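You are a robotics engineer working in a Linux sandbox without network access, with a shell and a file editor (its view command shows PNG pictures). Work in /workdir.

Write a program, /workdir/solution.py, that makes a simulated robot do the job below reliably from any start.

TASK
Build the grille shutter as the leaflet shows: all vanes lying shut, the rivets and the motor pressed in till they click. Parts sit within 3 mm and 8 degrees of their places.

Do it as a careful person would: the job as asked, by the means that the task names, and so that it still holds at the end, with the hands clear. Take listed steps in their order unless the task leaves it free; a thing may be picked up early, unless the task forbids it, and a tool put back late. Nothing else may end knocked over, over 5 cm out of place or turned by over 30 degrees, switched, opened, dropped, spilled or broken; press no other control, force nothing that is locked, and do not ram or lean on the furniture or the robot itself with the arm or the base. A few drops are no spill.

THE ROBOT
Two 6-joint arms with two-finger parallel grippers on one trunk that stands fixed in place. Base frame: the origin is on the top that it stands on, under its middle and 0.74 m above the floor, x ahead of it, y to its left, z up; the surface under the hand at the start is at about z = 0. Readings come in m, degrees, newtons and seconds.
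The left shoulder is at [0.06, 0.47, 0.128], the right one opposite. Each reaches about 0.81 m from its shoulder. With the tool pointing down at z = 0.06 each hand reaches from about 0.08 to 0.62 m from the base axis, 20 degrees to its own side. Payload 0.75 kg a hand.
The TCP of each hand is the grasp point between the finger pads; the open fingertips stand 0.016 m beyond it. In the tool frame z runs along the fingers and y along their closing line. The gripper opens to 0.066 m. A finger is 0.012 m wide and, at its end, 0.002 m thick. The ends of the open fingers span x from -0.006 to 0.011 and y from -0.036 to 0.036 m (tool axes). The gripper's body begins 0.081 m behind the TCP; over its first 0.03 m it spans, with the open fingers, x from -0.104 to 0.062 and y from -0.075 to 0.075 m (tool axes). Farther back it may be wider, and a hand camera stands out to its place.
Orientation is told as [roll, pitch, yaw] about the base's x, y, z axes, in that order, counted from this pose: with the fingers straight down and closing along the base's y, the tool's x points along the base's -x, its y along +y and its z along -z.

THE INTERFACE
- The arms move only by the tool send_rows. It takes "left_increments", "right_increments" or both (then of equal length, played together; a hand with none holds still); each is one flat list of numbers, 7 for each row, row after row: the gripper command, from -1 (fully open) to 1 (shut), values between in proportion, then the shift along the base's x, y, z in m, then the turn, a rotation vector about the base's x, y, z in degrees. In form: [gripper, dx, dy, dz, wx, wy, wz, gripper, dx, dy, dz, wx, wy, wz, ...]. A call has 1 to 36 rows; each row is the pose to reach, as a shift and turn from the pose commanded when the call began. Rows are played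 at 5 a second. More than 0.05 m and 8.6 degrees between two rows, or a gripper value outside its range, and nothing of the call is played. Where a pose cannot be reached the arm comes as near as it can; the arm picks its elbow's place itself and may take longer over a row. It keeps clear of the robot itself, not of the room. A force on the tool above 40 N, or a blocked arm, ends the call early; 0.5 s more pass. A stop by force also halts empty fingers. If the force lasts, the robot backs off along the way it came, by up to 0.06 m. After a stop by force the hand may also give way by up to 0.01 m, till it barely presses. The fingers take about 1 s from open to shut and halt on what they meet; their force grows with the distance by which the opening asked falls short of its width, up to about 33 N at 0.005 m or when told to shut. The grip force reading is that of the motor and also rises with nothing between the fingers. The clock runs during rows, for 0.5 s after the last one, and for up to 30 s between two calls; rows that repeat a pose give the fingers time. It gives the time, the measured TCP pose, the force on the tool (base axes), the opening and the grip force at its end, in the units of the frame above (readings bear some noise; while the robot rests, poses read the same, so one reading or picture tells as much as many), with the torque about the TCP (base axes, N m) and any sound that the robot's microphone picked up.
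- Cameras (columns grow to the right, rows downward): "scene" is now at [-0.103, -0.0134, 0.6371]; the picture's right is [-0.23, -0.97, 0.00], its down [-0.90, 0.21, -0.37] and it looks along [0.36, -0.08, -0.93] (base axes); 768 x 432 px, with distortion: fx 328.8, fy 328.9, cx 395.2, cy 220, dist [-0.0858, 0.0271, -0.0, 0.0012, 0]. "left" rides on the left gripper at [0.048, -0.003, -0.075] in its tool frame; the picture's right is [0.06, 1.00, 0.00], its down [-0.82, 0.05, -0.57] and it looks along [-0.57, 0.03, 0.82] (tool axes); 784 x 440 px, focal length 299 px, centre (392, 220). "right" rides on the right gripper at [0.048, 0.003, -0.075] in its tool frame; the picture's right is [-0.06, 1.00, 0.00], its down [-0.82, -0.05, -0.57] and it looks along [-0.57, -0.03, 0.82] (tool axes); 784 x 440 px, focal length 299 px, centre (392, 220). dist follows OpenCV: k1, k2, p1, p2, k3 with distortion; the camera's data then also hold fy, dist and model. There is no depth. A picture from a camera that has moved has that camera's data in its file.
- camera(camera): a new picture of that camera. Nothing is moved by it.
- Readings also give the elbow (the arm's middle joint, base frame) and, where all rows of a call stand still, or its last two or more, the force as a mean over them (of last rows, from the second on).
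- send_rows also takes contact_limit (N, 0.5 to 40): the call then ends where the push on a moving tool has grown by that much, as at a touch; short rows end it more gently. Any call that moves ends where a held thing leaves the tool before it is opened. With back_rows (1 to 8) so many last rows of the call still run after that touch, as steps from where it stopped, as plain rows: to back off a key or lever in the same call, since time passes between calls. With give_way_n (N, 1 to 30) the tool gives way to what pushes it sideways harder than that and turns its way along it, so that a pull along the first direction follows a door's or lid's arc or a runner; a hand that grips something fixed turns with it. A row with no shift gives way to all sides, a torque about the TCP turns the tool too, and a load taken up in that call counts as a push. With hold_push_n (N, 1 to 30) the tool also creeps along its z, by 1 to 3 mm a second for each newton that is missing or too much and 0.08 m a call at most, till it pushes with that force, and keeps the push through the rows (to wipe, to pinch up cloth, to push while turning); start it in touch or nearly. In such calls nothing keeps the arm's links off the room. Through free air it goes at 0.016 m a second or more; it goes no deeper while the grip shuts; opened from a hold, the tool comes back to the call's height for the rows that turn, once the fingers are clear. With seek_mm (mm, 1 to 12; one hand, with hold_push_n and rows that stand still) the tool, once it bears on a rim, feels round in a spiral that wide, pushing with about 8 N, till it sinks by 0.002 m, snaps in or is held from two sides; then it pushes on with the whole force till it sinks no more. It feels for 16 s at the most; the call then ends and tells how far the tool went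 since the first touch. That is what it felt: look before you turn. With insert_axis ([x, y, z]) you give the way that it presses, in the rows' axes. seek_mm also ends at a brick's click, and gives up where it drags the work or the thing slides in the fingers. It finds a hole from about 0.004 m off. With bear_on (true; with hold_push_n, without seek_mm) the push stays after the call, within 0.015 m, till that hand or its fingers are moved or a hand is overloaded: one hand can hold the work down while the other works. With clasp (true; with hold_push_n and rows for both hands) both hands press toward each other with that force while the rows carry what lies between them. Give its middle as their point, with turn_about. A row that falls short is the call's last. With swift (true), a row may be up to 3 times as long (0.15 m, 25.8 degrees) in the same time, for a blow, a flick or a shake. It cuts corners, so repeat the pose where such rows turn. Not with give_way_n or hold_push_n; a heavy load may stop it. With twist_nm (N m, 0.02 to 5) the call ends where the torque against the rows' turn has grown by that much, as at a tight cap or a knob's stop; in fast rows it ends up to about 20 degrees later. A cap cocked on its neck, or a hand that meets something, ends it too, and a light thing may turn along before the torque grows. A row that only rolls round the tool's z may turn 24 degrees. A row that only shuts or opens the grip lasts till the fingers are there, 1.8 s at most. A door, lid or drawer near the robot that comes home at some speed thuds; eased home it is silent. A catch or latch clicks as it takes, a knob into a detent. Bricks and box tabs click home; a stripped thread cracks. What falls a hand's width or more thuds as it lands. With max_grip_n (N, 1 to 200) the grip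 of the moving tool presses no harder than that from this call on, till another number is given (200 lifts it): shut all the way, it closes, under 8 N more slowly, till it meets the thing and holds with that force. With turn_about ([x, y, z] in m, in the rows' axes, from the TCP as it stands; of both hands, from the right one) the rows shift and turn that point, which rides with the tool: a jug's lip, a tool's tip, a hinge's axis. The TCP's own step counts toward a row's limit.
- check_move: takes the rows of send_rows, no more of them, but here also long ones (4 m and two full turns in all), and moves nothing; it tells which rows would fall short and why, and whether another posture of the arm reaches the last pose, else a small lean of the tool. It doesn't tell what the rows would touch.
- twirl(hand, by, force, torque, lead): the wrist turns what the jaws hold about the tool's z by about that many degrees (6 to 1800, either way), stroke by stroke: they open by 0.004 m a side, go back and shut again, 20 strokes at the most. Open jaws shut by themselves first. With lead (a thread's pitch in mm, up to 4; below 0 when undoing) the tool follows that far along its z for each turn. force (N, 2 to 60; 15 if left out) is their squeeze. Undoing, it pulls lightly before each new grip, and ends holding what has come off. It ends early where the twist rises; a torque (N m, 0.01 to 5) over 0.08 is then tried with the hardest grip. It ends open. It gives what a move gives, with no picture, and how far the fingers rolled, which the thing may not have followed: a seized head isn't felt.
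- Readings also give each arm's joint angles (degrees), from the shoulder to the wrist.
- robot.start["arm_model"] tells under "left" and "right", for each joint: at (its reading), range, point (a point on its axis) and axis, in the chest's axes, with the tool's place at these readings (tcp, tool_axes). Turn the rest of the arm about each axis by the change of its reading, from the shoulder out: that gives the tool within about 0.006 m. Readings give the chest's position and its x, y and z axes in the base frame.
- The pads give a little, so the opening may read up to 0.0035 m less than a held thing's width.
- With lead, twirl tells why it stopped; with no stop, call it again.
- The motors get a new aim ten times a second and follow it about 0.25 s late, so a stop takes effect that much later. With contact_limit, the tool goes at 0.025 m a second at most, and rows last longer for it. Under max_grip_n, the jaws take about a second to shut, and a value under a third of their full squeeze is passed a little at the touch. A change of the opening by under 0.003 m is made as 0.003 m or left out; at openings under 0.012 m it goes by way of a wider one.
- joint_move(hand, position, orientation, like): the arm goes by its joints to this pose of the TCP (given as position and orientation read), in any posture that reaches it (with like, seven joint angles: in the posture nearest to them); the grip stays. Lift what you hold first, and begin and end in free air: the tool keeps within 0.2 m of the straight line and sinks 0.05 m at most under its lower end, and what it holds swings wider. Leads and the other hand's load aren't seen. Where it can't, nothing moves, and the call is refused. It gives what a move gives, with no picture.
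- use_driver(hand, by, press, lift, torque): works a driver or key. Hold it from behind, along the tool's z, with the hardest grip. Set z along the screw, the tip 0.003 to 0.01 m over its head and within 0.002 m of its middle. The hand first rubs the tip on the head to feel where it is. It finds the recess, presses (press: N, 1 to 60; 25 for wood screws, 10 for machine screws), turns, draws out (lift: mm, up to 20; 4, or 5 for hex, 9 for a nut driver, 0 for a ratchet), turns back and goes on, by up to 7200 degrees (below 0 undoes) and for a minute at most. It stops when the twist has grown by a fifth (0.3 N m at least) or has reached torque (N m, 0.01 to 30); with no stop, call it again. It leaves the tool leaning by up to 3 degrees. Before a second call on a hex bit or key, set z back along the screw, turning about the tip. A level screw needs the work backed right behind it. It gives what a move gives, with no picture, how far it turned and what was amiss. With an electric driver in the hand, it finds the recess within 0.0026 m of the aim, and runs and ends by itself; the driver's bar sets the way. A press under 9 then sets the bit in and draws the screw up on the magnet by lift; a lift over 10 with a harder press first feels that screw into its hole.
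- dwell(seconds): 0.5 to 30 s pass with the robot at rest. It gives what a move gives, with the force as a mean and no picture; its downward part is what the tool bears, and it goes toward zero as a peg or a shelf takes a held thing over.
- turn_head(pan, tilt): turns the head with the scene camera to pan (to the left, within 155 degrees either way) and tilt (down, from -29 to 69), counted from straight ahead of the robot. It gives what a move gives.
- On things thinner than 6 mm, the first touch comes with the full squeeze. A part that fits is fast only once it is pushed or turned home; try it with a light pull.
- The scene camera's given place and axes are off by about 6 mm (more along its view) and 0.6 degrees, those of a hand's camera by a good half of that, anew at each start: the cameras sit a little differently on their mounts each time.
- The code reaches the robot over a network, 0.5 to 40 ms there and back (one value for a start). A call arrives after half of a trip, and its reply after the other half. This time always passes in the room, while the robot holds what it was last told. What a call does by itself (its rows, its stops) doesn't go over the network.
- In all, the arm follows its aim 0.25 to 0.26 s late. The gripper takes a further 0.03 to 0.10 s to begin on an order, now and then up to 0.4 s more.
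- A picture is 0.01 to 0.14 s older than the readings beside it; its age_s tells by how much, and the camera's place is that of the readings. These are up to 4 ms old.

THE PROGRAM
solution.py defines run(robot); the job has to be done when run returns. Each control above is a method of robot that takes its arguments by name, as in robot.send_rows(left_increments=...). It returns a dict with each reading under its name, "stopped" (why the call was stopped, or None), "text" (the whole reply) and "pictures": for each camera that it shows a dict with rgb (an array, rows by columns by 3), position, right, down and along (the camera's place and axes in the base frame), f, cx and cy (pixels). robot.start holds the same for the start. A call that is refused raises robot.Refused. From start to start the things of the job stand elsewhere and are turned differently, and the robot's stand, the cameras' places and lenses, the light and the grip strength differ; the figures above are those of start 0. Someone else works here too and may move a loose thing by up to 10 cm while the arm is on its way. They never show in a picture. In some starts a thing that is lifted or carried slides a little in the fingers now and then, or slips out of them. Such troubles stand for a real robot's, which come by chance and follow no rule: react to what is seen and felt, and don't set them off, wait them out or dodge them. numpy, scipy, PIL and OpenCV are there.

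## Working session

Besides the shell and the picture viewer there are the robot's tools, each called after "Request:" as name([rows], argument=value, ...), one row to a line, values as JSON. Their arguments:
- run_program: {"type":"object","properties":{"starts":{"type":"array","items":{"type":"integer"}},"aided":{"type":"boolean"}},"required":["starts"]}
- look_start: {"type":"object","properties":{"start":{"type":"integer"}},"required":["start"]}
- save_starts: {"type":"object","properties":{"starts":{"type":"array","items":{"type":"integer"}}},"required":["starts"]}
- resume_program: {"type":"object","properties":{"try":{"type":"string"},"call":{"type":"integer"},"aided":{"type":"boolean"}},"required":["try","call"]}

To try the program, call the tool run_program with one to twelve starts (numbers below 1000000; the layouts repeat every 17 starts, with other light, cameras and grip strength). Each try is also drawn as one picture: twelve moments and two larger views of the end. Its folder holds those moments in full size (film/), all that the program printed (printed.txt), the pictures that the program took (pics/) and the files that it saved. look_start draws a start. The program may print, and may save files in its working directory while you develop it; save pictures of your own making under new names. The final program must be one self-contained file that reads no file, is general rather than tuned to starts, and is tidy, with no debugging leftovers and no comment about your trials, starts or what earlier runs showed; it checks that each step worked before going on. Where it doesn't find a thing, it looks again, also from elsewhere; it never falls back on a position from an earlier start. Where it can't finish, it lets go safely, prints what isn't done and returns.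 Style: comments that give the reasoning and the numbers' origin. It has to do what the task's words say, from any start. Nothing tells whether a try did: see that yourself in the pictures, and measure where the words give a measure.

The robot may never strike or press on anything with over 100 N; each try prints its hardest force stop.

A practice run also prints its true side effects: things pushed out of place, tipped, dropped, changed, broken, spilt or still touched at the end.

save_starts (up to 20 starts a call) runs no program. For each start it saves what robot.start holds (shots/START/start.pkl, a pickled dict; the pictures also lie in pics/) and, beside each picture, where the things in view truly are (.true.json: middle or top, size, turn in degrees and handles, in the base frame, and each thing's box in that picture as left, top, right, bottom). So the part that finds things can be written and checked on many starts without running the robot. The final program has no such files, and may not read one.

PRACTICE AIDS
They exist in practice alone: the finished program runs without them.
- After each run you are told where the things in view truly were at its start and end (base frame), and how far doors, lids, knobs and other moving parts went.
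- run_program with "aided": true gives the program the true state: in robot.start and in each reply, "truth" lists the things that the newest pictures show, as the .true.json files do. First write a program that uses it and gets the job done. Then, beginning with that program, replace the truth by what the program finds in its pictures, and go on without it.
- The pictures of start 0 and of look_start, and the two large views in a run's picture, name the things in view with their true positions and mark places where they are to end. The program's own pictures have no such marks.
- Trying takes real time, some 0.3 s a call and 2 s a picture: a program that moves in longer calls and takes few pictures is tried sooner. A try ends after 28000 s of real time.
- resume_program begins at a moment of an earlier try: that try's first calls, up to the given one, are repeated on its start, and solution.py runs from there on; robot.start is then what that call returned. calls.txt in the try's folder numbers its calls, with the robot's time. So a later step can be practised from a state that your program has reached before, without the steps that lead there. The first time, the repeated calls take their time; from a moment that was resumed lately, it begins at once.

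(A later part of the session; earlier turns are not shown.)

View /workdir/dev/b.png

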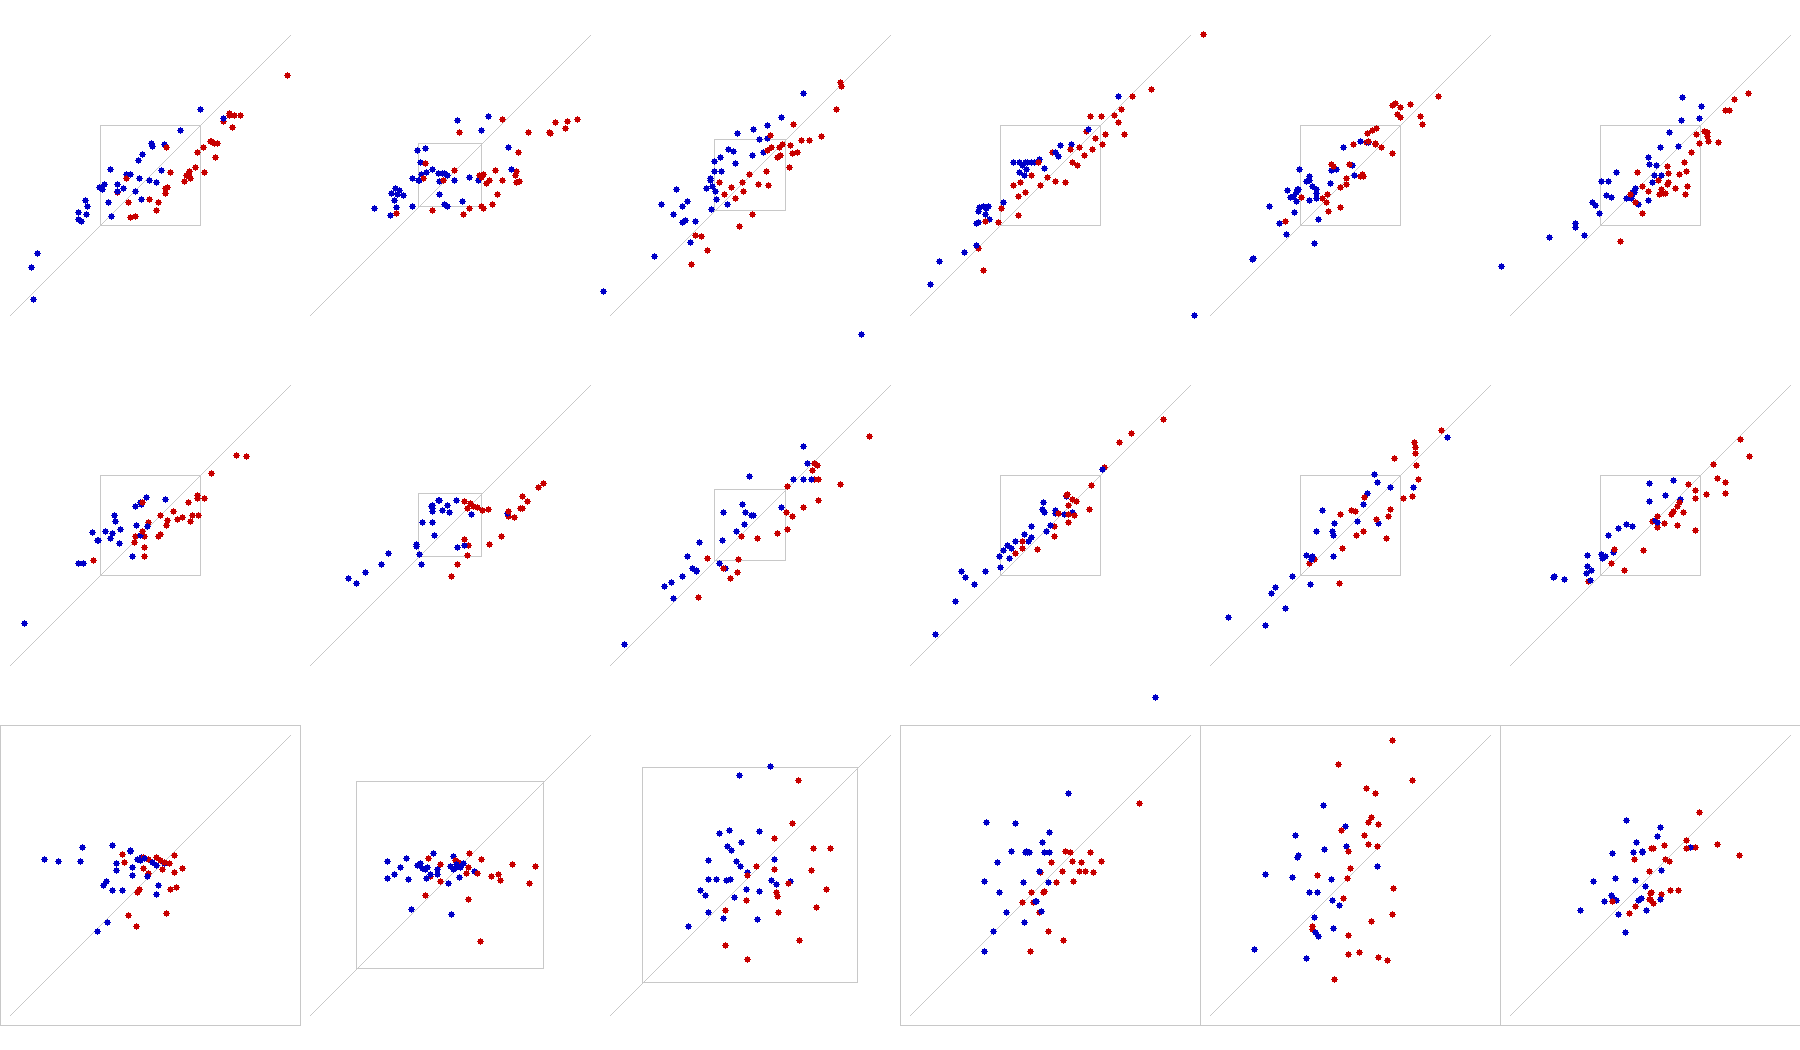

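```bash
cd /workdir && ls . dev src runs && wc -l src/* && cat src/a_geo.py
```

```text
.:
dev
pics
runs
shots
solution.py
src
start0

dev:
a.png
b.png
base0.py
build.sh
c.png
c1.py
cr.py
crop.py
f1.py
frame.pkl
frame2.pkl
g2.py
g_frame.py
g_parts.py
j1.py
j2.py
j3.py
k1.py
k12.pkl
k15.pkl
k2.py
k3.py
k4.py
k5.py
k9.pkl
kin0.py
lib.py
m0.png
m1.png
m2.png
m2.py
mont.py
r1.py
show.py
t1.py
t2.pkl
t2.py
v0.py
v1.py
x1.py

runs:
002_start1
003_start0
004_start0
005_start0
005_start9
006_start12
006_start15
006_start9
007_start15
008_start15
009_start14
010_start15
012_start12
013_start0

src:
a_geo.py
b_vision.py
c_arm.py
d_job.py
z_debug.py
  235 src/a_geo.py
  261 src/b_vision.py
  227 src/c_arm.py
  140 src/d_job.py
   59 src/z_debug.py
  922 total
"""Builds the grille shutter in the leaflet's order: drive vane, three vanes, two keeper bars,
two rivets, motor.

The fits leave about a millimetre of play, but the arms read their poses several millimetres
and degrees wrong. So the scene camera only says roughly where things lie. Each arm first
learns its own errors from views of the frame; then every part is measured with the hand's
camera before it is gripped, in the fingers, over its seat and once more after it is let go.

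Poses are 4 x 4 matrices in metres. Shapes are written in millimetres.
"""
import itertools
from dataclasses import dataclass

import cv2
import numpy as np
from scipy.optimize import least_squares
from scipy.spatial import ConvexHull
from scipy.spatial.transform import Rotation

MM = 0.001
DEG = np.pi / 180
MM_DEG = np.repeat([MM, DEG], 3)


class Setback(Exception):
    """A step did not work out. It may be tried again after a fresh look."""


# ---------------------------------------------------------------------------------- poses

def pose(position=(0, 0, 0), rotation=np.eye(3)):
    T = np.eye(4)
    T[:3, :3], T[:3, 3] = rotation, position
    return T


def motion(d):
    """Pose from a shift (m) and a rotation vector (rad)."""
    return pose(d[:3], cv2.Rodrigues(np.array(d[3:], float))[0])


def shift(x=0, y=0, z=0):
    """A shift in millimetres."""
    return pose(np.array([x, y, z]) * MM)


def turn(x=0, y=0, z=0):
    """A turn by a rotation vector in degrees."""
    return motion(np.array([0, 0, 0, x, y, z]) * DEG)


def inverse(T):
    return pose(-T[:3, :3].T @ T[:3, 3], T[:3, :3].T)


def apply(T, points):
    return points @ T[:3, :3].T + T[:3, 3]


def rotvec(R):
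    return Rotation.from_matrix(R).as_rotvec()


def offset(A, B):
    """Where B lies as seen from A: three millimetres and three degrees."""
    D = inverse(A) @ B
    return np.r_[D[:3, 3], rotvec(D[:3, :3])] / MM_DEG


def difference(A, B):
    """The shift (m) and turn (rad) from A to B, along the base's axes."""
    return np.r_[B[:3, 3] - A[:3, 3], rotvec(B[:3, :3] @ A[:3, :3].T)]


def heading(T):
    """Direction of a pose's x axis over the table, in degrees."""
    return np.arctan2(T[1, 0], T[0, 0]) / DEG


def norm(v):
    return np.linalg.norm(v, axis=-1)


# --------------------------------------------------------------------------------- shapes

# Colours as ranges of log brightness, log red/green and log blue/yellow, each counted from the
# table top's value. That takes out a camera's exposure and colour cast.
COLOURS = {
    "table": ((-0.6, 0.15), (-0.02, 0.03), (-0.04, 0.03)),
    "black": ((-9.0, -0.8), (-0.12, 0.10), (-0.15, 0.25)),
    "hole": ((-9.0, -0.3), (-0.12, 0.10), (-0.15, 0.25)),
    "grey": ((-0.7, -0.05), (-0.11, -0.02), (0.12, 0.25)),
    "white": ((0.05, 0.7), (-0.10, 0.0), (0.09, 0.27)),
    "yellow": ((-1.3, 0.2), (-0.02, 0.30), (-3.0, -0.35)),
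    "green": ((-1.4, 0.2), (-0.35, -0.09), (-1.2, -0.2)),
    "red": ((-1.6, 0.05), (0.4, 2.0), (-0.8, 0.35)),
    "blue": ((-1.5, 0.0), (-0.7, -0.2), (0.45, 1.3)),
}
COLOUR_NAMES = list(COLOURS)
COLOUR_NOISE = np.array([0.12, 0.04, 0.035], np.float32)
TABLE = COLOUR_NAMES.index("table")


def box(x0, x1, y0, y1, z0, z1):
    return np.array(list(itertools.product((x0, x1), (y0, y1), (z0, z1))), float)


def lathe(x, y, rings, sides=24):
    """Corners of an upright round piece; rings are (height, radius)."""
    a = np.arange(sides) * 2 * np.pi / sides
    return np.vstack([np.c_[x + r * np.cos(a), y + r * np.sin(a), np.full(sides, z)]
                      for z, r in rings])


class Solid:
    """A thing made of convex pieces, each given as (colour, corners)."""

    def __init__(self, name, pieces, spacing=2):
        self.name = name
        self.colours = [COLOUR_NAMES.index(colour) for colour, _ in pieces]
        self.pieces = [corners * MM for _, corners in pieces]
        self.corners = np.vstack(self.pieces)
        self.middle = (self.corners.min(0) + self.corners.max(0)) / 2
        self.balls = [(v.mean(0), norm(v - v.mean(0)).max()) for v in self.pieces]
        self.planes = []
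        samples = []
        for v in self.pieces:
            hull = ConvexHull(v)
            faces = hull.equations
            self.planes.append(faces[np.unique(faces.round(5) + 0.0, True, axis=0)[1]])
            for f, k in np.argwhere(hull.neighbors > np.arange(len(faces))[:, None]):
                normals = faces[[f, hull.neighbors[f, k]], :3]
                if normals[0] @ normals[1] < 0.9999:
                    a, b = v[np.delete(hull.simplices[f], k)]
                    n = max(1, round(norm(b - a) / (spacing * MM)))
                    samples += [(a + (b - a) * (i + 0.5) / n, (b - a) / norm(b - a), *normals)
                                for i in range(n)]
        self.samples = np.array(samples)

    def edges(self, eye):
        """Points on outlines and sharp creases that face the eye, and the edges' directions."""
        point, along, n1, n2 = self.samples.transpose(1, 0, 2)
        front1, front2 = ((eye - point) * n1).sum(1) > 0, ((eye - point) * n2).sum(1) > 0
        keep = (front1 != front2) | (front1 & ((n1 * n2).sum(1) < 0.8))
        return point[keep], along[keep]


def cast(camera, rays, bodies):
    """Depth, surface normal and colour of what rays from a camera meet among (solid, pose)s."""
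    depth = np.full(len(rays), np.inf)
    normal = np.tile([0.0, 0.0, 1.0], (len(rays), 1))
    colour = np.full(len(rays), TABLE)
    length2 = (rays * rays).sum(1)
    for solid, T in bodies:
        local = inverse(T) @ camera
        eye, D = local[:3, 3], rays @ local[:3, :3].T
        for planes, (centre, radius), paint in zip(solid.planes, solid.balls, solid.colours):
            c = centre - eye
            j = np.flatnonzero(c @ c - (D @ c) ** 2 / length2 < radius ** 2)
            if not len(j):
                continue
            slope = D[j] @ planes[:, :3].T + 1e-15
            t = -(planes[:, :3] @ eye + planes[:, 3]) / slope
            entries = np.where(slope < 0, t, -np.inf)
            entry, leave = entries.max(1), np.where(slope < 0, np.inf, t).min(1)
            hit = (entry > 0) & (entry < leave) & (entry < depth[j])
            depth[j[hit]], colour[j[hit]] = entry[hit], paint
            normal[j[hit]] = planes[entries[hit].argmax(1), :3] @ T[:3, :3].T
    return depth, normal, colour


# All sizes below were measured on the parts with the hand cameras. The frame's x runs along
# its rails, away from the motor's end, and its y toward the motor's tray.
PITCH = 44
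NOTCHES = [-81 + PITCH * k for k in range(4)]
RAIL_Y, RAIL_TOP, NOTCH_FLOOR, PIN_TOP = 62, 19.6, 9.8, 28.5
RIVET_X, END_BAR_X = -15, 96
TRAY_Y, TRAY_FLOOR, TRAY_TOP = 88.1, 4.2, 10.2
BAR_TOP, STEM, HOLDER_TOP = 12, 20, 26


def frame_pieces():
    inner, outer, end, hole = 53.9, 70, 102.8, 3.8
    pieces = [box(s * 89.3, s * end, -inner, inner, 0, RAIL_TOP) for s in (-1, 1)]
    for s in (-1, 1):
        y0, y1 = s * inner, s * outer
        pieces.append(box(-end, end, y0, y1, 0, NOTCH_FLOOR))
        # The rail's upper half is cut by the notches, whose mouths flare, and the rivet's hole.
        cuts = sorted([(-end, -end), (end, end)]
                      + [(RIVET_X + d * hole,) * 2 for d in (-1, 1)]
                      + [(x + d * 4, x + d * 5.3) for x in NOTCHES for d in (-1, 1)])
        for (x0, top0), (x1, top1) in zip(cuts[::2], cuts[1::2]):
            pieces.append(np.vstack([box(x0, x1, y0, y1, NOTCH_FLOOR, RAIL_TOP - 2),
                                     box(top0, top1, y0, y1, RAIL_TOP, RAIL_TOP)]))
        pieces += [box(RIVET_X - hole, RIVET_X + hole, y, s * (RAIL_Y + d * hole),
                       NOTCH_FLOOR, RAIL_TOP) for y, d in ((y0, -1), (y1, 1))]
        # Ledges on which the shut blades rest, and the pins for the keeper bar.
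        pieces += [box(x + 22.2, x + 35.8, s * 45.1, y0, 0, NOTCH_FLOOR) for x in NOTCHES]
        pieces += [lathe(RIVET_X + d * PITCH, s * RAIL_Y,
                         [(RAIL_TOP, 2.85), (25.6, 2.85), (PIN_TOP, 1.5)], 12) for d in (-1, 1)]
    pieces += [box(-106.8, -55.2, outer, 109.2, 0, TRAY_FLOOR),
               box(-106.8, -103.8, outer, 109.2, TRAY_FLOOR, TRAY_TOP),
               box(-58.2, -55.2, outer, 109.2, TRAY_FLOOR, TRAY_TOP),
               box(-103.8, -58.2, 106.2, 109.2, TRAY_FLOOR, TRAY_TOP)]
    return [("black", corners) for corners in pieces]


def vane_pieces(colour, front):
    """Rib, blade and the two stubs, of which the front one is longer on the drive vane."""
    stubs = [lathe(0, 3.5, [(a, 3.5), (b, 3.5)])[:, [0, 2, 1]]
             for a, b in ((-69, -53), (53, front))]
    rib, blade = box(-6, 6, -53, 53, 1.2, 18), box(6, 36, -53, 53, 1.2, 4)
    return [(colour, corners) for corners in (rib, blade, *stubs)]


FRAME = Solid("frame", frame_pieces(), 3)
DRIVE = Solid("drive vane", vane_pieces("yellow", 83))
VANE = Solid("vane", vane_pieces("grey", 69))
BAR = Solid("keeper bar", [("white", box(-80, 80, -8, 8, 0, BAR_TOP))]
            + [("hole", lathe(x, 0, [(-0.02, r), (BAR_TOP + 0.02, r)]))
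               for x, r in ((-PITCH, 3.55), (0, 4.2), (PITCH, 3.55))])
RIVET = Solid("rivet", [("red", lathe(0, 0, [(0, 8), (9.5, 8), (12, 6.7)])),
                        ("red", lathe(0, 0, [(-STEM, 2), (3 - STEM, 3.5), (0, 3.5)]))], 1)
MOTOR = Solid("motor", [
    ("green", np.vstack([box(-22, 22, -15.5, 15.5, 15.5, 34.5), box(-20.5, 20.5, -17, 17, 15.5, 34.5),
                         box(-20.5, 20.5, -15.5, 15.5, 14, 36)])),
    ("green", box(-22, -4.5, -17, 17, 1.8, 14)),
    ("green", box(4.5, 22, -17, 17, 1.8, 14)),
    ("black", box(-4.5, 4.5, 0, 16, 1.8, 14)),
    ("black", box(-8.8, 8.8, 17, 28.7, 18.5, 29.3)),
    ("white", box(-17, 17, -10, 10, 35, 36.02))], 1.5)
# As much of the holder as lies round one rivet, in the rivet's axes.
SOCKET = Solid("holder", [("blue", box(-20, 20, -20, 20, -HOLDER_TOP, 0))])
```

```bash
cd /workdir && cat src/b_vision.py
```

```text
# --------------------------------------------------------------------------------- seeing

FINGERTIP = 16  # mm beyond the TCP
# One finger's outline as the hand's camera sees it: tool x, distance from its pad, tool z.
FINGER_OUTLINE = np.array([
    (-26, 5.5, -60), (-5, 0, FINGERTIP), (5, 0, FINGERTIP), (5, 2, FINGERTIP), (21, 19, -42),
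    (27.5, 20, -50), (27, 21, -56), (24.5, 21, -60.5), (16, 27, -65)]) * MM


def camera_pose(picture):
    axes = np.c_[picture["right"], picture["down"], picture["along"]]
    return pose(picture["position"], Rotation.from_matrix(axes).as_matrix())


class Colours:
    """Tells how well each pixel of a picture matches the colours of the job."""

    def __init__(self, rgb, table_hue=None):
        r, g, b = cv2.split(np.log(cv2.GaussianBlur(rgb.astype(np.float32), (0, 0), 0.8) + 8))
        values = np.dstack([(r + g + b) / 3, r - g, b - (r + g) / 2])
        # The table is the commonest hue in the brighter part of the picture.
        bright = values[::3, ::3].reshape(-1, 3)
        bright = bright[bright[:, 0] >= np.median(bright[:, 0])]
        self.hue = table_hue
        if table_hue is None:
            hues = bright[bright[:, 2] <= np.percentile(bright[:, 2], 60), 1:]
            self.hue = max(hues[::len(hues) // 60], key=lambda h: (norm(hues - h) < 0.025).sum())
        miss = norm(bright[:, 1:] - self.hue)
        level = np.percentile(bright[miss <= max(0.04, np.percentile(miss, 1)), 0], 60)
        self.values = values - np.float32([level, *self.hue])
        self.cache = {}

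    def distance(self, colour):
        if colour not in self.cache:
            low, high = np.float32(COLOURS[COLOUR_NAMES[colour]]).T
            self.cache[colour] = norm((self.values - self.values.clip(low, high)) / COLOUR_NOISE)
        return self.cache[colour]

    def share(self, colour, *rivals):
        """1 where a pixel has the colour, 0 where it has a rival's, little where it has none."""
        rival = np.minimum(np.min([self.distance(r) for r in rivals], axis=0), 3) + 0.05
        return rival ** 2 / (rival ** 2 + (self.distance(colour) + 0.05) ** 2)


class View:
    """A picture from a hand's camera. The arm fills in where it was taken from."""

    def __init__(self, picture, joints, opening, table_hue):
        self.image = cv2.GaussianBlur(picture["rgb"].astype(np.float32), (0, 0), 0.6)
        self.colours = Colours(picture["rgb"], table_hue)
        self.focal = picture["f"]
        self.centre = np.array([picture["cx"], picture["cy"]]) - 0.5
        self.joints, self.opening = joints, opening
        self.tool = self.camera = self.free = None

    def locate(self, tool, mount):
        """Sets the camera's pose and blanks the fingers and the picture's rim."""
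        self.tool, self.camera = tool, tool @ mount
        hidden = np.ones(self.image.shape[:2], np.uint8)
        hidden[3:-3, 3:-3] = 0
        for side in (-1, 1):
            finger = (FINGER_OUTLINE + (0, self.opening / 2, 0)) * (1, side, 1)
            outline = self.project(apply(inverse(mount), finger)).round().astype(np.int32)
            cv2.fillPoly(hidden, [outline], 1)
            cv2.polylines(hidden, [outline], True, 1, 15)
        self.free = hidden == 0

    def project(self, points):
        return self.focal * points[..., :2] / np.maximum(points[..., 2:], MM) + self.centre

    def rays(self, pixels):
        return np.c_[(pixels - self.centre) / self.focal, np.ones(len(pixels))]

    def index(self, pixels):
        rows, columns = self.free.shape
        return ((pixels[..., 1] + 0.5).clip(0, rows - 1).astype(int),
                (pixels[..., 0] + 0.5).clip(0, columns - 1).astype(int))


class Outline:
    """The edges that a view should show of a solid at a pose, with the colours either side."""

    def __init__(self, view, solid, T, others):
        self.view = view
        M = inverse(view.camera) @ T
        points, along = solid.edges(inverse(M)[:3, 3])
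        keep = view.free[view.index(view.project(apply(M, points)))]
        points, along = points[keep], along[keep]
        seen = apply(M, points)
        pixels = view.project(seen)
        tangent = view.project(apply(M, points + 1e-4 * along)) - pixels
        across = tangent[:, ::-1] * (-1, 1) / (norm(tangent)[:, None] + 1e-12)

        # An edge counts if nothing hides it and no second edge blurs into it.
        probes = np.vstack([pixels + k * across for k in (-1.6, -0.1, 0.1, 1.6)])
        depth, normal, colour = (a.reshape(4, len(pixels), *a.shape[1:]) for a in
                                 cast(view.camera, view.rays(probes), [(solid, T), *others]))

        def alike(i, j, cosine):
            return (colour[i] == colour[j]) & ((normal[i] * normal[j]).sum(1) > cosine)

        keep = (alike(0, 1, 0.72) & alike(2, 3, 0.72) & ~alike(1, 2, 0.85)
                & (depth[1:3].min(0) > seen[:, 2] - 1.5 * MM))
        self.points, self.pixels, self.across = points[keep], pixels[keep], across[keep]
        self.before, self.after = colour[1, keep], colour[2, keep]
        self.contrasting = self.before != self.after

        # Pixels that each edge moves across itself per small motion of the solid.
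        seen = seen[keep]
        lever = np.c_[self.across, -(self.across * seen[:, :2]).sum(1) / seen[:, 2]]
        lever = view.focal * lever / seen[:, 2:] @ M[:3, :3]
        self.jacobian = np.c_[lever, np.cross(self.points, lever)]

    def colour_pairs(self):
        for a, b in sorted(set(zip(self.before, self.after))):
            if a != b:
                share = self.view.colours.share
                yield (self.before == a) & (self.after == b), (share(a, b) - share(b, a)) / 2

    def search(self, reach):
        """Finds each edge within reach pixels across it; returns its shift and a weight."""
        steps = np.arange(-reach - 3, reach + 3.1, 0.5)
        lines = self.pixels[:, None] + steps[:, None] * self.across[:, None]
        along = self.across[:, None, ::-1] * (1, -1)

        def sample(image, where):
            return cv2.remap(image, where.astype(np.float32), None, cv2.INTER_CUBIC,
                             borderMode=cv2.BORDER_REPLICATE)

        profile = sum(sample(self.view.image, lines + k * along) for k in (-1, 0, 1)) / 3
        slope = norm(profile[:, 6:-4] - profile[:, 4:-6]) / np.sqrt(3)
        left, middle, right = slope[:, :-2], slope[:, 1:-1], slope[:, 2:]
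        # Creases within one colour are easily mistaken, so they count only at close range.
        belief = np.full(middle.shape, 0.6 if reach < 4 else 0.05)
        for rows, contrast in self.colour_pairs():
            c = sample(contrast, lines[rows])
            belief[rows] = (c[:, :-12] + c[:, 3:-9] - c[:, 9:-3] - c[:, 12:]) / 2
        belief = belief.clip(0.02, 0.6) / 0.6
        score = (((middle > left) & (middle >= right)) * np.sqrt(middle) * belief
                 * self.view.free[self.view.index(lines[:, 6:-6])]
                 * np.exp(-0.5 * (steps[6:-6] / reach) ** 2))
        best = np.arange(len(score)), score.argmax(1)
        bend = np.maximum((2 * middle - left - right)[best], 1e-6)
        found = steps[6:-6][best[1]] + (0.25 * (right - left)[best] / bend).clip(-0.5, 0.5)
        return found, (score[best] > 0) * belief[best] * ((middle[best] - 2) / 8).clip(0, 1)


def rough_fit(view, solid, guess, spread, others):
    """Tries a cloud of poses and draws it in on those with the right colours along the edges."""
    outline = Outline(view, solid, guess, others)
    chosen = np.flatnonzero(outline.contrasting)
    if len(chosen) < 8:
        return guess
    chosen = chosen[np.linspace(0, len(chosen) - 1, min(len(chosen), 110)).astype(int)]
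    layer, layers = np.zeros(len(outline.points), int), []
    for rows, contrast in outline.colour_pairs():
        layer[rows] = len(layers)
        layers.append(contrast * view.free)
    layers, layer = np.array(layers), layer[chosen]
    points, across = outline.points[chosen], outline.across[chosen]
    M = inverse(view.camera) @ guess
    random = np.random.default_rng(0)
    best = np.zeros((1, 6))
    for count, scatter, gap in ((2500, 1, 7), (800, 0.35, 6), (600, 0.18, 4), (500, 0.08, 3)):
        cloud = best[random.integers(len(best), size=count)]
        cloud = np.vstack([best, cloud + scatter * random.standard_normal((count, 6))])
        d = cloud * spread
        R = Rotation.from_rotvec(d[:, 3:]).as_matrix()
        pixels = view.project(apply(M, points @ R.transpose(0, 2, 1) + d[:, None, :3]))
        score = sum(-k * layers[(layer, *view.index(pixels + k * gap * across))] for k in (-1, 1))
        best = cloud[np.argsort(0.003 * (cloud ** 2).sum(1) - score.mean(1))[:15]]
    return guess @ motion(best[0] * spread)


@dataclass
class Fit:
    pose: np.ndarray
    quality: float = 0.0           # share of the expected outline that was found
    information: np.ndarray = None  # inverse covariance, in the solid's own axes


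def fit(view, solid, guess, spread, others=()):
    """Fits a solid's edges to a view. spread: how far off the guess may be (3 mm, 3 degrees)."""
    spread = np.array(spread) * MM_DEG
    T = rough_fit(view, solid, guess, spread, others)
    for reach in (9, 6, 4, 3, 2, 2):
        outline = Outline(view, solid, T, others)
        if outline.contrasting.sum() < 8:
            return Fit(guess)
        found, trust = outline.search(reach)
        J, pull = outline.jacobian, offset(T, guess) * MM_DEG / spread ** 2
        d = np.zeros(6)
        for k in range(6):
            weight = trust / (1 + ((found - J @ d) * (1 + 0.7 * k) / reach) ** 2)
            information = J.T @ (J * weight[:, None])
            d = np.linalg.solve(information + np.diag(spread ** -2), J.T @ (weight * found) + pull)
        T = T @ motion(d)
    matched = (abs(found - J @ d) < 1.3) & (trust > 0.15)
    return Fit(T, matched[outline.contrasting].mean(), information)


class Overview:
    """The scene camera's picture, redrawn as a map of the table."""

    CELL = 2 * MM
    CORNER = np.array([-0.22, -0.52])
    SIZE = (350, 520)

    def __init__(self, picture, height):
        cells = np.indices(self.SIZE).reshape(2, -1).T
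        self.places = (self.CORNER + cells * self.CELL).reshape(*self.SIZE, 2)
        points = np.c_[self.places.reshape(-1, 2), np.full(len(cells), height)]
        seen = apply(inverse(camera_pose(picture)), points)
        x, y = seen[:, :2].T / seen[:, 2]
        k1, k2, p1, p2, k3 = picture.get("dist", np.zeros(5))
        r2 = x * x + y * y
        radial = 1 + r2 * (k1 + r2 * (k2 + r2 * k3))
        u = picture["f"] * (x * radial + 2 * p1 * x * y + p2 * (r2 + 2 * x * x))
        v = picture.get("fy", picture["f"]) * (y * radial + 2 * p2 * x * y + p1 * (r2 + 2 * y * y))
        pixels = np.float32(np.c_[u + picture["cx"], v + picture["cy"]] - 0.5)
        self.colours = Colours(cv2.remap(picture["rgb"], pixels.reshape(*self.SIZE, 2), None,
                                         cv2.INTER_LINEAR))

    def find(self, solid, rest):
        """Places where the solid may lie in the attitude rest, as (score, pose), best first."""
        def share(name):
            # Seen from afar under the lamps, the black frame shines as light as a grey vane.
            alike = {name, "hole", "grey" if name == "black" else name}
            return self.colours.share(COLOUR_NAMES.index(name), *(
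                k for k, rival in enumerate(COLOUR_NAMES) if rival not in alike))

        shares = {k: share(COLOUR_NAMES[k]) for k in set(solid.colours)}
        cluttered = (shares[solid.colours[0]] + (self.colours.distance(TABLE) / 2).clip(0, 1)) / 2
        rest = pose(apply(rest, solid.middle) * (-1, -1, 0)) @ rest
        extent = abs(apply(rest, solid.corners)[:, :2]).max(0)
        half = int(norm(extent) / self.CELL) + 7
        angles, scores = np.arange(-180, 180, 7.5), []
        for angle in angles:
            paint = np.zeros((2 * half + 1, 2 * half + 1), np.uint8)
            for corners, colour in zip(solid.pieces, solid.colours):
                cells = apply(turn(z=angle) @ rest, corners)[:, 1::-1] / self.CELL + half
                hull = cv2.convexHull((cells * 8).round().astype(np.int32))
                cv2.fillConvexPoly(paint, hull, colour, shift=3)
            # A thing has its own colours inside and mostly bare table in a ring around it.
            body = np.float32(paint != TABLE)
            ring = cv2.dilate(body, np.ones((11, 11))) - cv2.dilate(body, np.ones((5, 5)))
            scores.append(sum(cv2.filter2D(shares[k], -1, (paint == k) / body.sum())
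                              for k in shares) - cv2.filter2D(cluttered, -1, ring / ring.sum()))
        best, which = np.max(scores, axis=0), np.argmax(scores, axis=0)
        # Bins and the leaflet's drawings, farther out, have the parts' colours too.
        best[self.places[..., 0] > 0.42] = 0
        found = []
        while best.max() > 0.25 and len(found) < 6:
            cell = np.unravel_index(best.argmax(), self.SIZE)
            place = pose((*self.places[cell], 0)) @ turn(z=angles[which[cell]])
            found.append((best[cell], place @ rest))
            apart = abs((self.places - place[:2, 3]) @ place[:2, :2])
            best[(apart < 1.7 * extent).all(2)] = 0
        return found
```

```bash
cd /workdir && cat src/c_arm.py
```

```text
# --------------------------------------------------------------------------------- moving

DOWN = pose(rotation=np.diag([-1.0, 1.0, -1.0]))
JOINTS = [0, 1, 3, 4, 5, 6]  # the readings list a seventh joint that these arms do not have
# How far a joint's aim has to lead before friction lets it move, and its N m per radian.
DEAD_BAND = np.array([0.3, 0.6, 0.45, 0.1, 0.15, 0.25]) * DEG
STIFFNESS = np.array([43, 265, 227, 10, 37, 10])
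STRAIGHTEST_ELBOW = 24 * DEG  # the arm is stretched out at a reading of 11 degrees
BERTH = 0.17                  # kept from the post and the arm's foot, for hand and load to turn


def raised(T, millimetres):
    return shift(z=millimetres) @ T


def between(A, B, t):
    d = difference(A, B) * t
    return pose(A[:3, 3] + d[:3], motion(d)[:3, :3] @ A[:3, :3])


class Arm:
    """One arm with its camera. Its poses are true ones: readings corrected by joint offsets."""

    def __init__(self, robot, side):
        self.robot, self.side = robot, side
        self.sign = 1 if side == "left" else -1
        model, chest = robot.start["arm_model"][side], (0, 0, robot.start["chest position"][2])
        self.home = np.radians(model["at"])[JOINTS]
        self.limits = np.radians(model["range"])[JOINTS]
        self.limits[2, 0] = STRAIGHTEST_ELBOW
        self.axes = np.array(model["axis"])[JOINTS]
        self.axes /= norm(self.axes)[:, None]
        self.pivots = np.array(model["point"])[JOINTS] + chest
        self.shoulder = self.pivots[1, :2]
        self.home_tool = pose(np.add(model["tcp"], chest),
                              Rotation.from_matrix(np.transpose(model["tool_axes"])).as_matrix())
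        self.stated_mount = inverse(self.home_tool) @ camera_pose(robot.start["pictures"][side])
        self.mount, self.offsets = self.stated_mount, np.zeros(6)
        self.joints, self.aim = self.home, self.home
        self.grip, self.opening = -1.0, robot.start[side + "_grip_width"]
        self.table_hue = None
        self.reply = robot.start

    def forward(self, joints):
        """The tool's pose and Jacobian at these joint angles."""
        T, axes, pivots = np.eye(4), [], []
        for axis, pivot, angle in zip(self.axes, self.pivots, joints - self.home):
            axes.append(T[:3, :3] @ axis)
            pivots.append(apply(T, pivot))
            R = cv2.Rodrigues(axis * angle)[0]
            T = T @ pose(pivot - R @ pivot, R)
        T = T @ self.home_tool
        return T, np.c_[np.cross(axes, T[:3, 3] - pivots), axes].T

    def solve(self, target, joints):
        """Joint angles near the given ones that put the tool at the target."""
        for _ in range(40):
            T, J = self.forward(joints)
            step = np.linalg.lstsq(J, difference(T, target), rcond=None)[0]
            joints = joints + step / max(1, abs(step).max() / 0.3)
            if abs(step).max() < 1e-4:
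                return joints
        raise Setback(f"a pose is out of the {self.side} arm's reach")

    def joints_for(self, target, near=None):
        """The joint readings at which the tool truly is at the target."""
        joints = self.solve(target, self.home if near is None else near) - self.offsets
        joints = (joints + np.pi) % (2 * np.pi) - np.pi
        if (joints < self.limits[:, 0] + DEG).any() or (joints > self.limits[:, 1] - DEG).any():
            raise Setback(f"a pose is beyond the {self.side} arm's joint limits")
        return joints

    @property
    def tool(self):
        return self.forward(self.joints + self.offsets)[0]

    def rows(self, aims):
        start = self.forward(self.aim)[0]
        rows = [(self.grip, *difference(start, self.forward(aim)[0]) / np.repeat([1, DEG], 3))
                for aim in aims]
        return {self.side + "_increments": np.ravel(rows).tolist()}

    def play(self, aims, **options):
        """Sends joint aims as rows and reads where the arm got to."""
        for i in range(0, len(aims), 36):
            batch = aims[i:i + 36]
            self.reply = reply = self.robot.send_rows(**self.rows(batch), **options)
            angles = Rotation.from_euler("xyz", reply[self.side + "_orientation"], degrees=True)
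            read = pose(reply[self.side + "_position"], angles.as_matrix()) @ DOWN
            self.joints = self.solve(read, np.radians(reply[self.side + "_joint angles"])[JOINTS])
            self.opening, self.aim = reply[self.side + "_grip_width"], batch[-1]
            trouble = reply["stopped"] or next((k for k in reply if "out of reach" in k), None)
            if trouble:
                self.aim = self.joints
                raise Setback(trouble)

    def path(self, targets, stride):
        """Joint readings along straight lines through the targets, stride mm a row at most."""
        path, here = [self.joints], self.tool
        for target in targets:
            d = difference(here, target) / MM_DEG
            count = int(max(norm(d[:3]) / stride, norm(d[3:]) / 7)) + 1
            for k in range(count):
                path.append(self.joints_for(between(here, target, (k + 1) / count), path[-1]))
            here = target
        return path[1:]

    def lead(self, path):
        """Aims that run ahead of a path by each joint's dead band, in the way that it turns."""
        aims, last = [], self.joints
        slack = ((self.aim - last) / DEAD_BAND).clip(-1, 1)
        for joints in path:
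            slack = (slack + (joints - last) / (0.08 * DEG)).clip(-1, 1)
            aims.append(joints + slack * DEAD_BAND)
            last = joints
        return aims

    def move(self, *targets, stride=30, touching=False):
        """Moves in straight lines. In free air, lag beyond the dead band is sag, and is kept."""
        if not touching:
            self.aim = self.joints + (self.aim - self.joints).clip(-DEAD_BAND, DEAD_BAND)
        self.play(self.lead(self.path(targets, stride)))

    def settle(self, target, tolerance):
        """Corrects until the fingertips are within the tolerance (tool axes; mm and degrees).

        The joints stick and jump, so each correction lands a little at random; the demand is
        eased step by step so that the last landing is one of the better ones.
        """
        tips = shift(z=FINGERTIP)
        for k in range(25):
            miss = offset(target @ tips, self.tool @ tips)
            if (abs(miss) < np.multiply(tolerance, 1 + (k / 14) ** 2)).all():
                return
            self.move(between(self.tool, target, 0.75))
        raise Setback(f"the {self.side} hand does not get to its place")

    def route(self, target, height):
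        """Waypoints up to a height, round the post and the arm's own foot, and to the target."""
        def clear(T):
            place = T[:3, 3].copy()
            for centre in (np.zeros(2), self.shoulder):
                away = place[:2] - centre
                place[:2] = centre + away * max(1, BERTH / norm(away))
            return pose(place, T[:3, :3])

        start, end = (raised(T, max(0, height - T[2, 3] / MM)) for T in (self.tool, target))
        d = difference(start, end) / MM_DEG
        if norm(d[:2]) < 50 and norm(d[3:]) < 20:
            return [start, end, target]
        first, last = self.joints_for(start, self.joints), self.joints_for(end)
        way = []
        for t in np.linspace(0, 1, 5):
            # Turning as the joints would keeps the wrist within its range.
            rotation = self.forward(first + t * (last - first) + self.offsets)[0][:3, :3]
            way.append(clear(pose(between(clear(start), clear(end), t)[:3, 3], rotation)))
        return [start, *way, end, target]

    def travel(self, target, height=100):
        self.move(*self.route(target, height))

    def reaches(self, *targets):
        """Whether the arm gets to the first pose and on to the others, clear of the robot."""
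        try:
            way = self.route(targets[0], 100) + list(targets[1:])
            aims = [self.joints_for(T) for T in way]
            return "fall short" not in self.robot.check_move(**self.rows(aims))["text"]
        except (Setback, self.robot.Refused):
            return False

    def park(self):
        """Beside the work, out of the other arm's way and the scene camera's."""
        place = pose((0.26, 0.36 * self.sign, 0.2)) @ DOWN
        if norm(difference(self.tool, place)[:3]) > 0.04:
            self.travel(place, 120)

    def set_opening(self, millimetres):
        """Takes effect with the next move."""
        self.grip = 1 - millimetres / 33

    def fingers(self, millimetres):
        self.set_opening(millimetres)
        self.play([self.aim] * 3)

    def look(self):
        picture = self.robot.camera(camera=self.side)["pictures"][self.side]
        self.joints = self.solve(camera_pose(picture) @ inverse(self.stated_mount), self.joints)
        view = View(picture, self.joints, self.opening, self.table_hue)
        view.locate(self.tool, self.mount)
        return view

    def sighting(self, point, yaw, inward, forward, distance):
        """A pose that shows a point above the fingertips, leaning toward shoulder and front."""
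        T = turn(x=-self.sign * inward) @ turn(y=forward) @ turn(z=-self.sign * yaw) @ DOWN
        return pose(point - apply(T @ self.mount @ turn(x=18), np.array([0, 0, distance]))) @ T

    def calibrate(self, sightings, frame):
        """Finds the joint offsets and camera mount at which all (view, fit)s show one frame."""
        seen = [(view.joints, inverse(view.camera) @ found.pose,
                 # No view is trusted to better than 0.3 mm and 0.1 degrees.
                 np.linalg.cholesky(np.linalg.inv(
                     np.linalg.inv(found.information + np.eye(6))
                     + np.diag(np.repeat([0.3, 0.1], 3) * MM_DEG) ** 2)).T)
                for view, found in sightings]
        # Expected sizes: joint offsets, the mount's error, the scene camera's error.
        scale = np.r_[np.full(6, 2.5 * DEG), np.repeat([3, 0.4], 3) * MM_DEG,
                      6 * MM, 6 * MM, 4 * DEG]

        def unpack(x):
            x = x * scale
            return (x[:6], self.stated_mount @ motion(x[6:12]),
                    frame @ motion([x[12], x[13], 0, 0, 0, x[14]]))

        def residuals(x):
            offsets, mount, place = unpack(x)
            return np.concatenate([x] + [
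                weight @ (offset(place, self.forward(joints + offsets)[0] @ mount @ M) * MM_DEG)
                for joints, M, weight in seen])

        self.offsets, self.mount, place = unpack(
            least_squares(residuals, np.zeros(15), loss="soft_l1", f_scale=2).x)
        for (view, found), (_, M, _) in zip(sightings, seen):
            view.locate(self.forward(view.joints + self.offsets)[0], self.mount)
            found.pose = view.camera @ M
        return place
```

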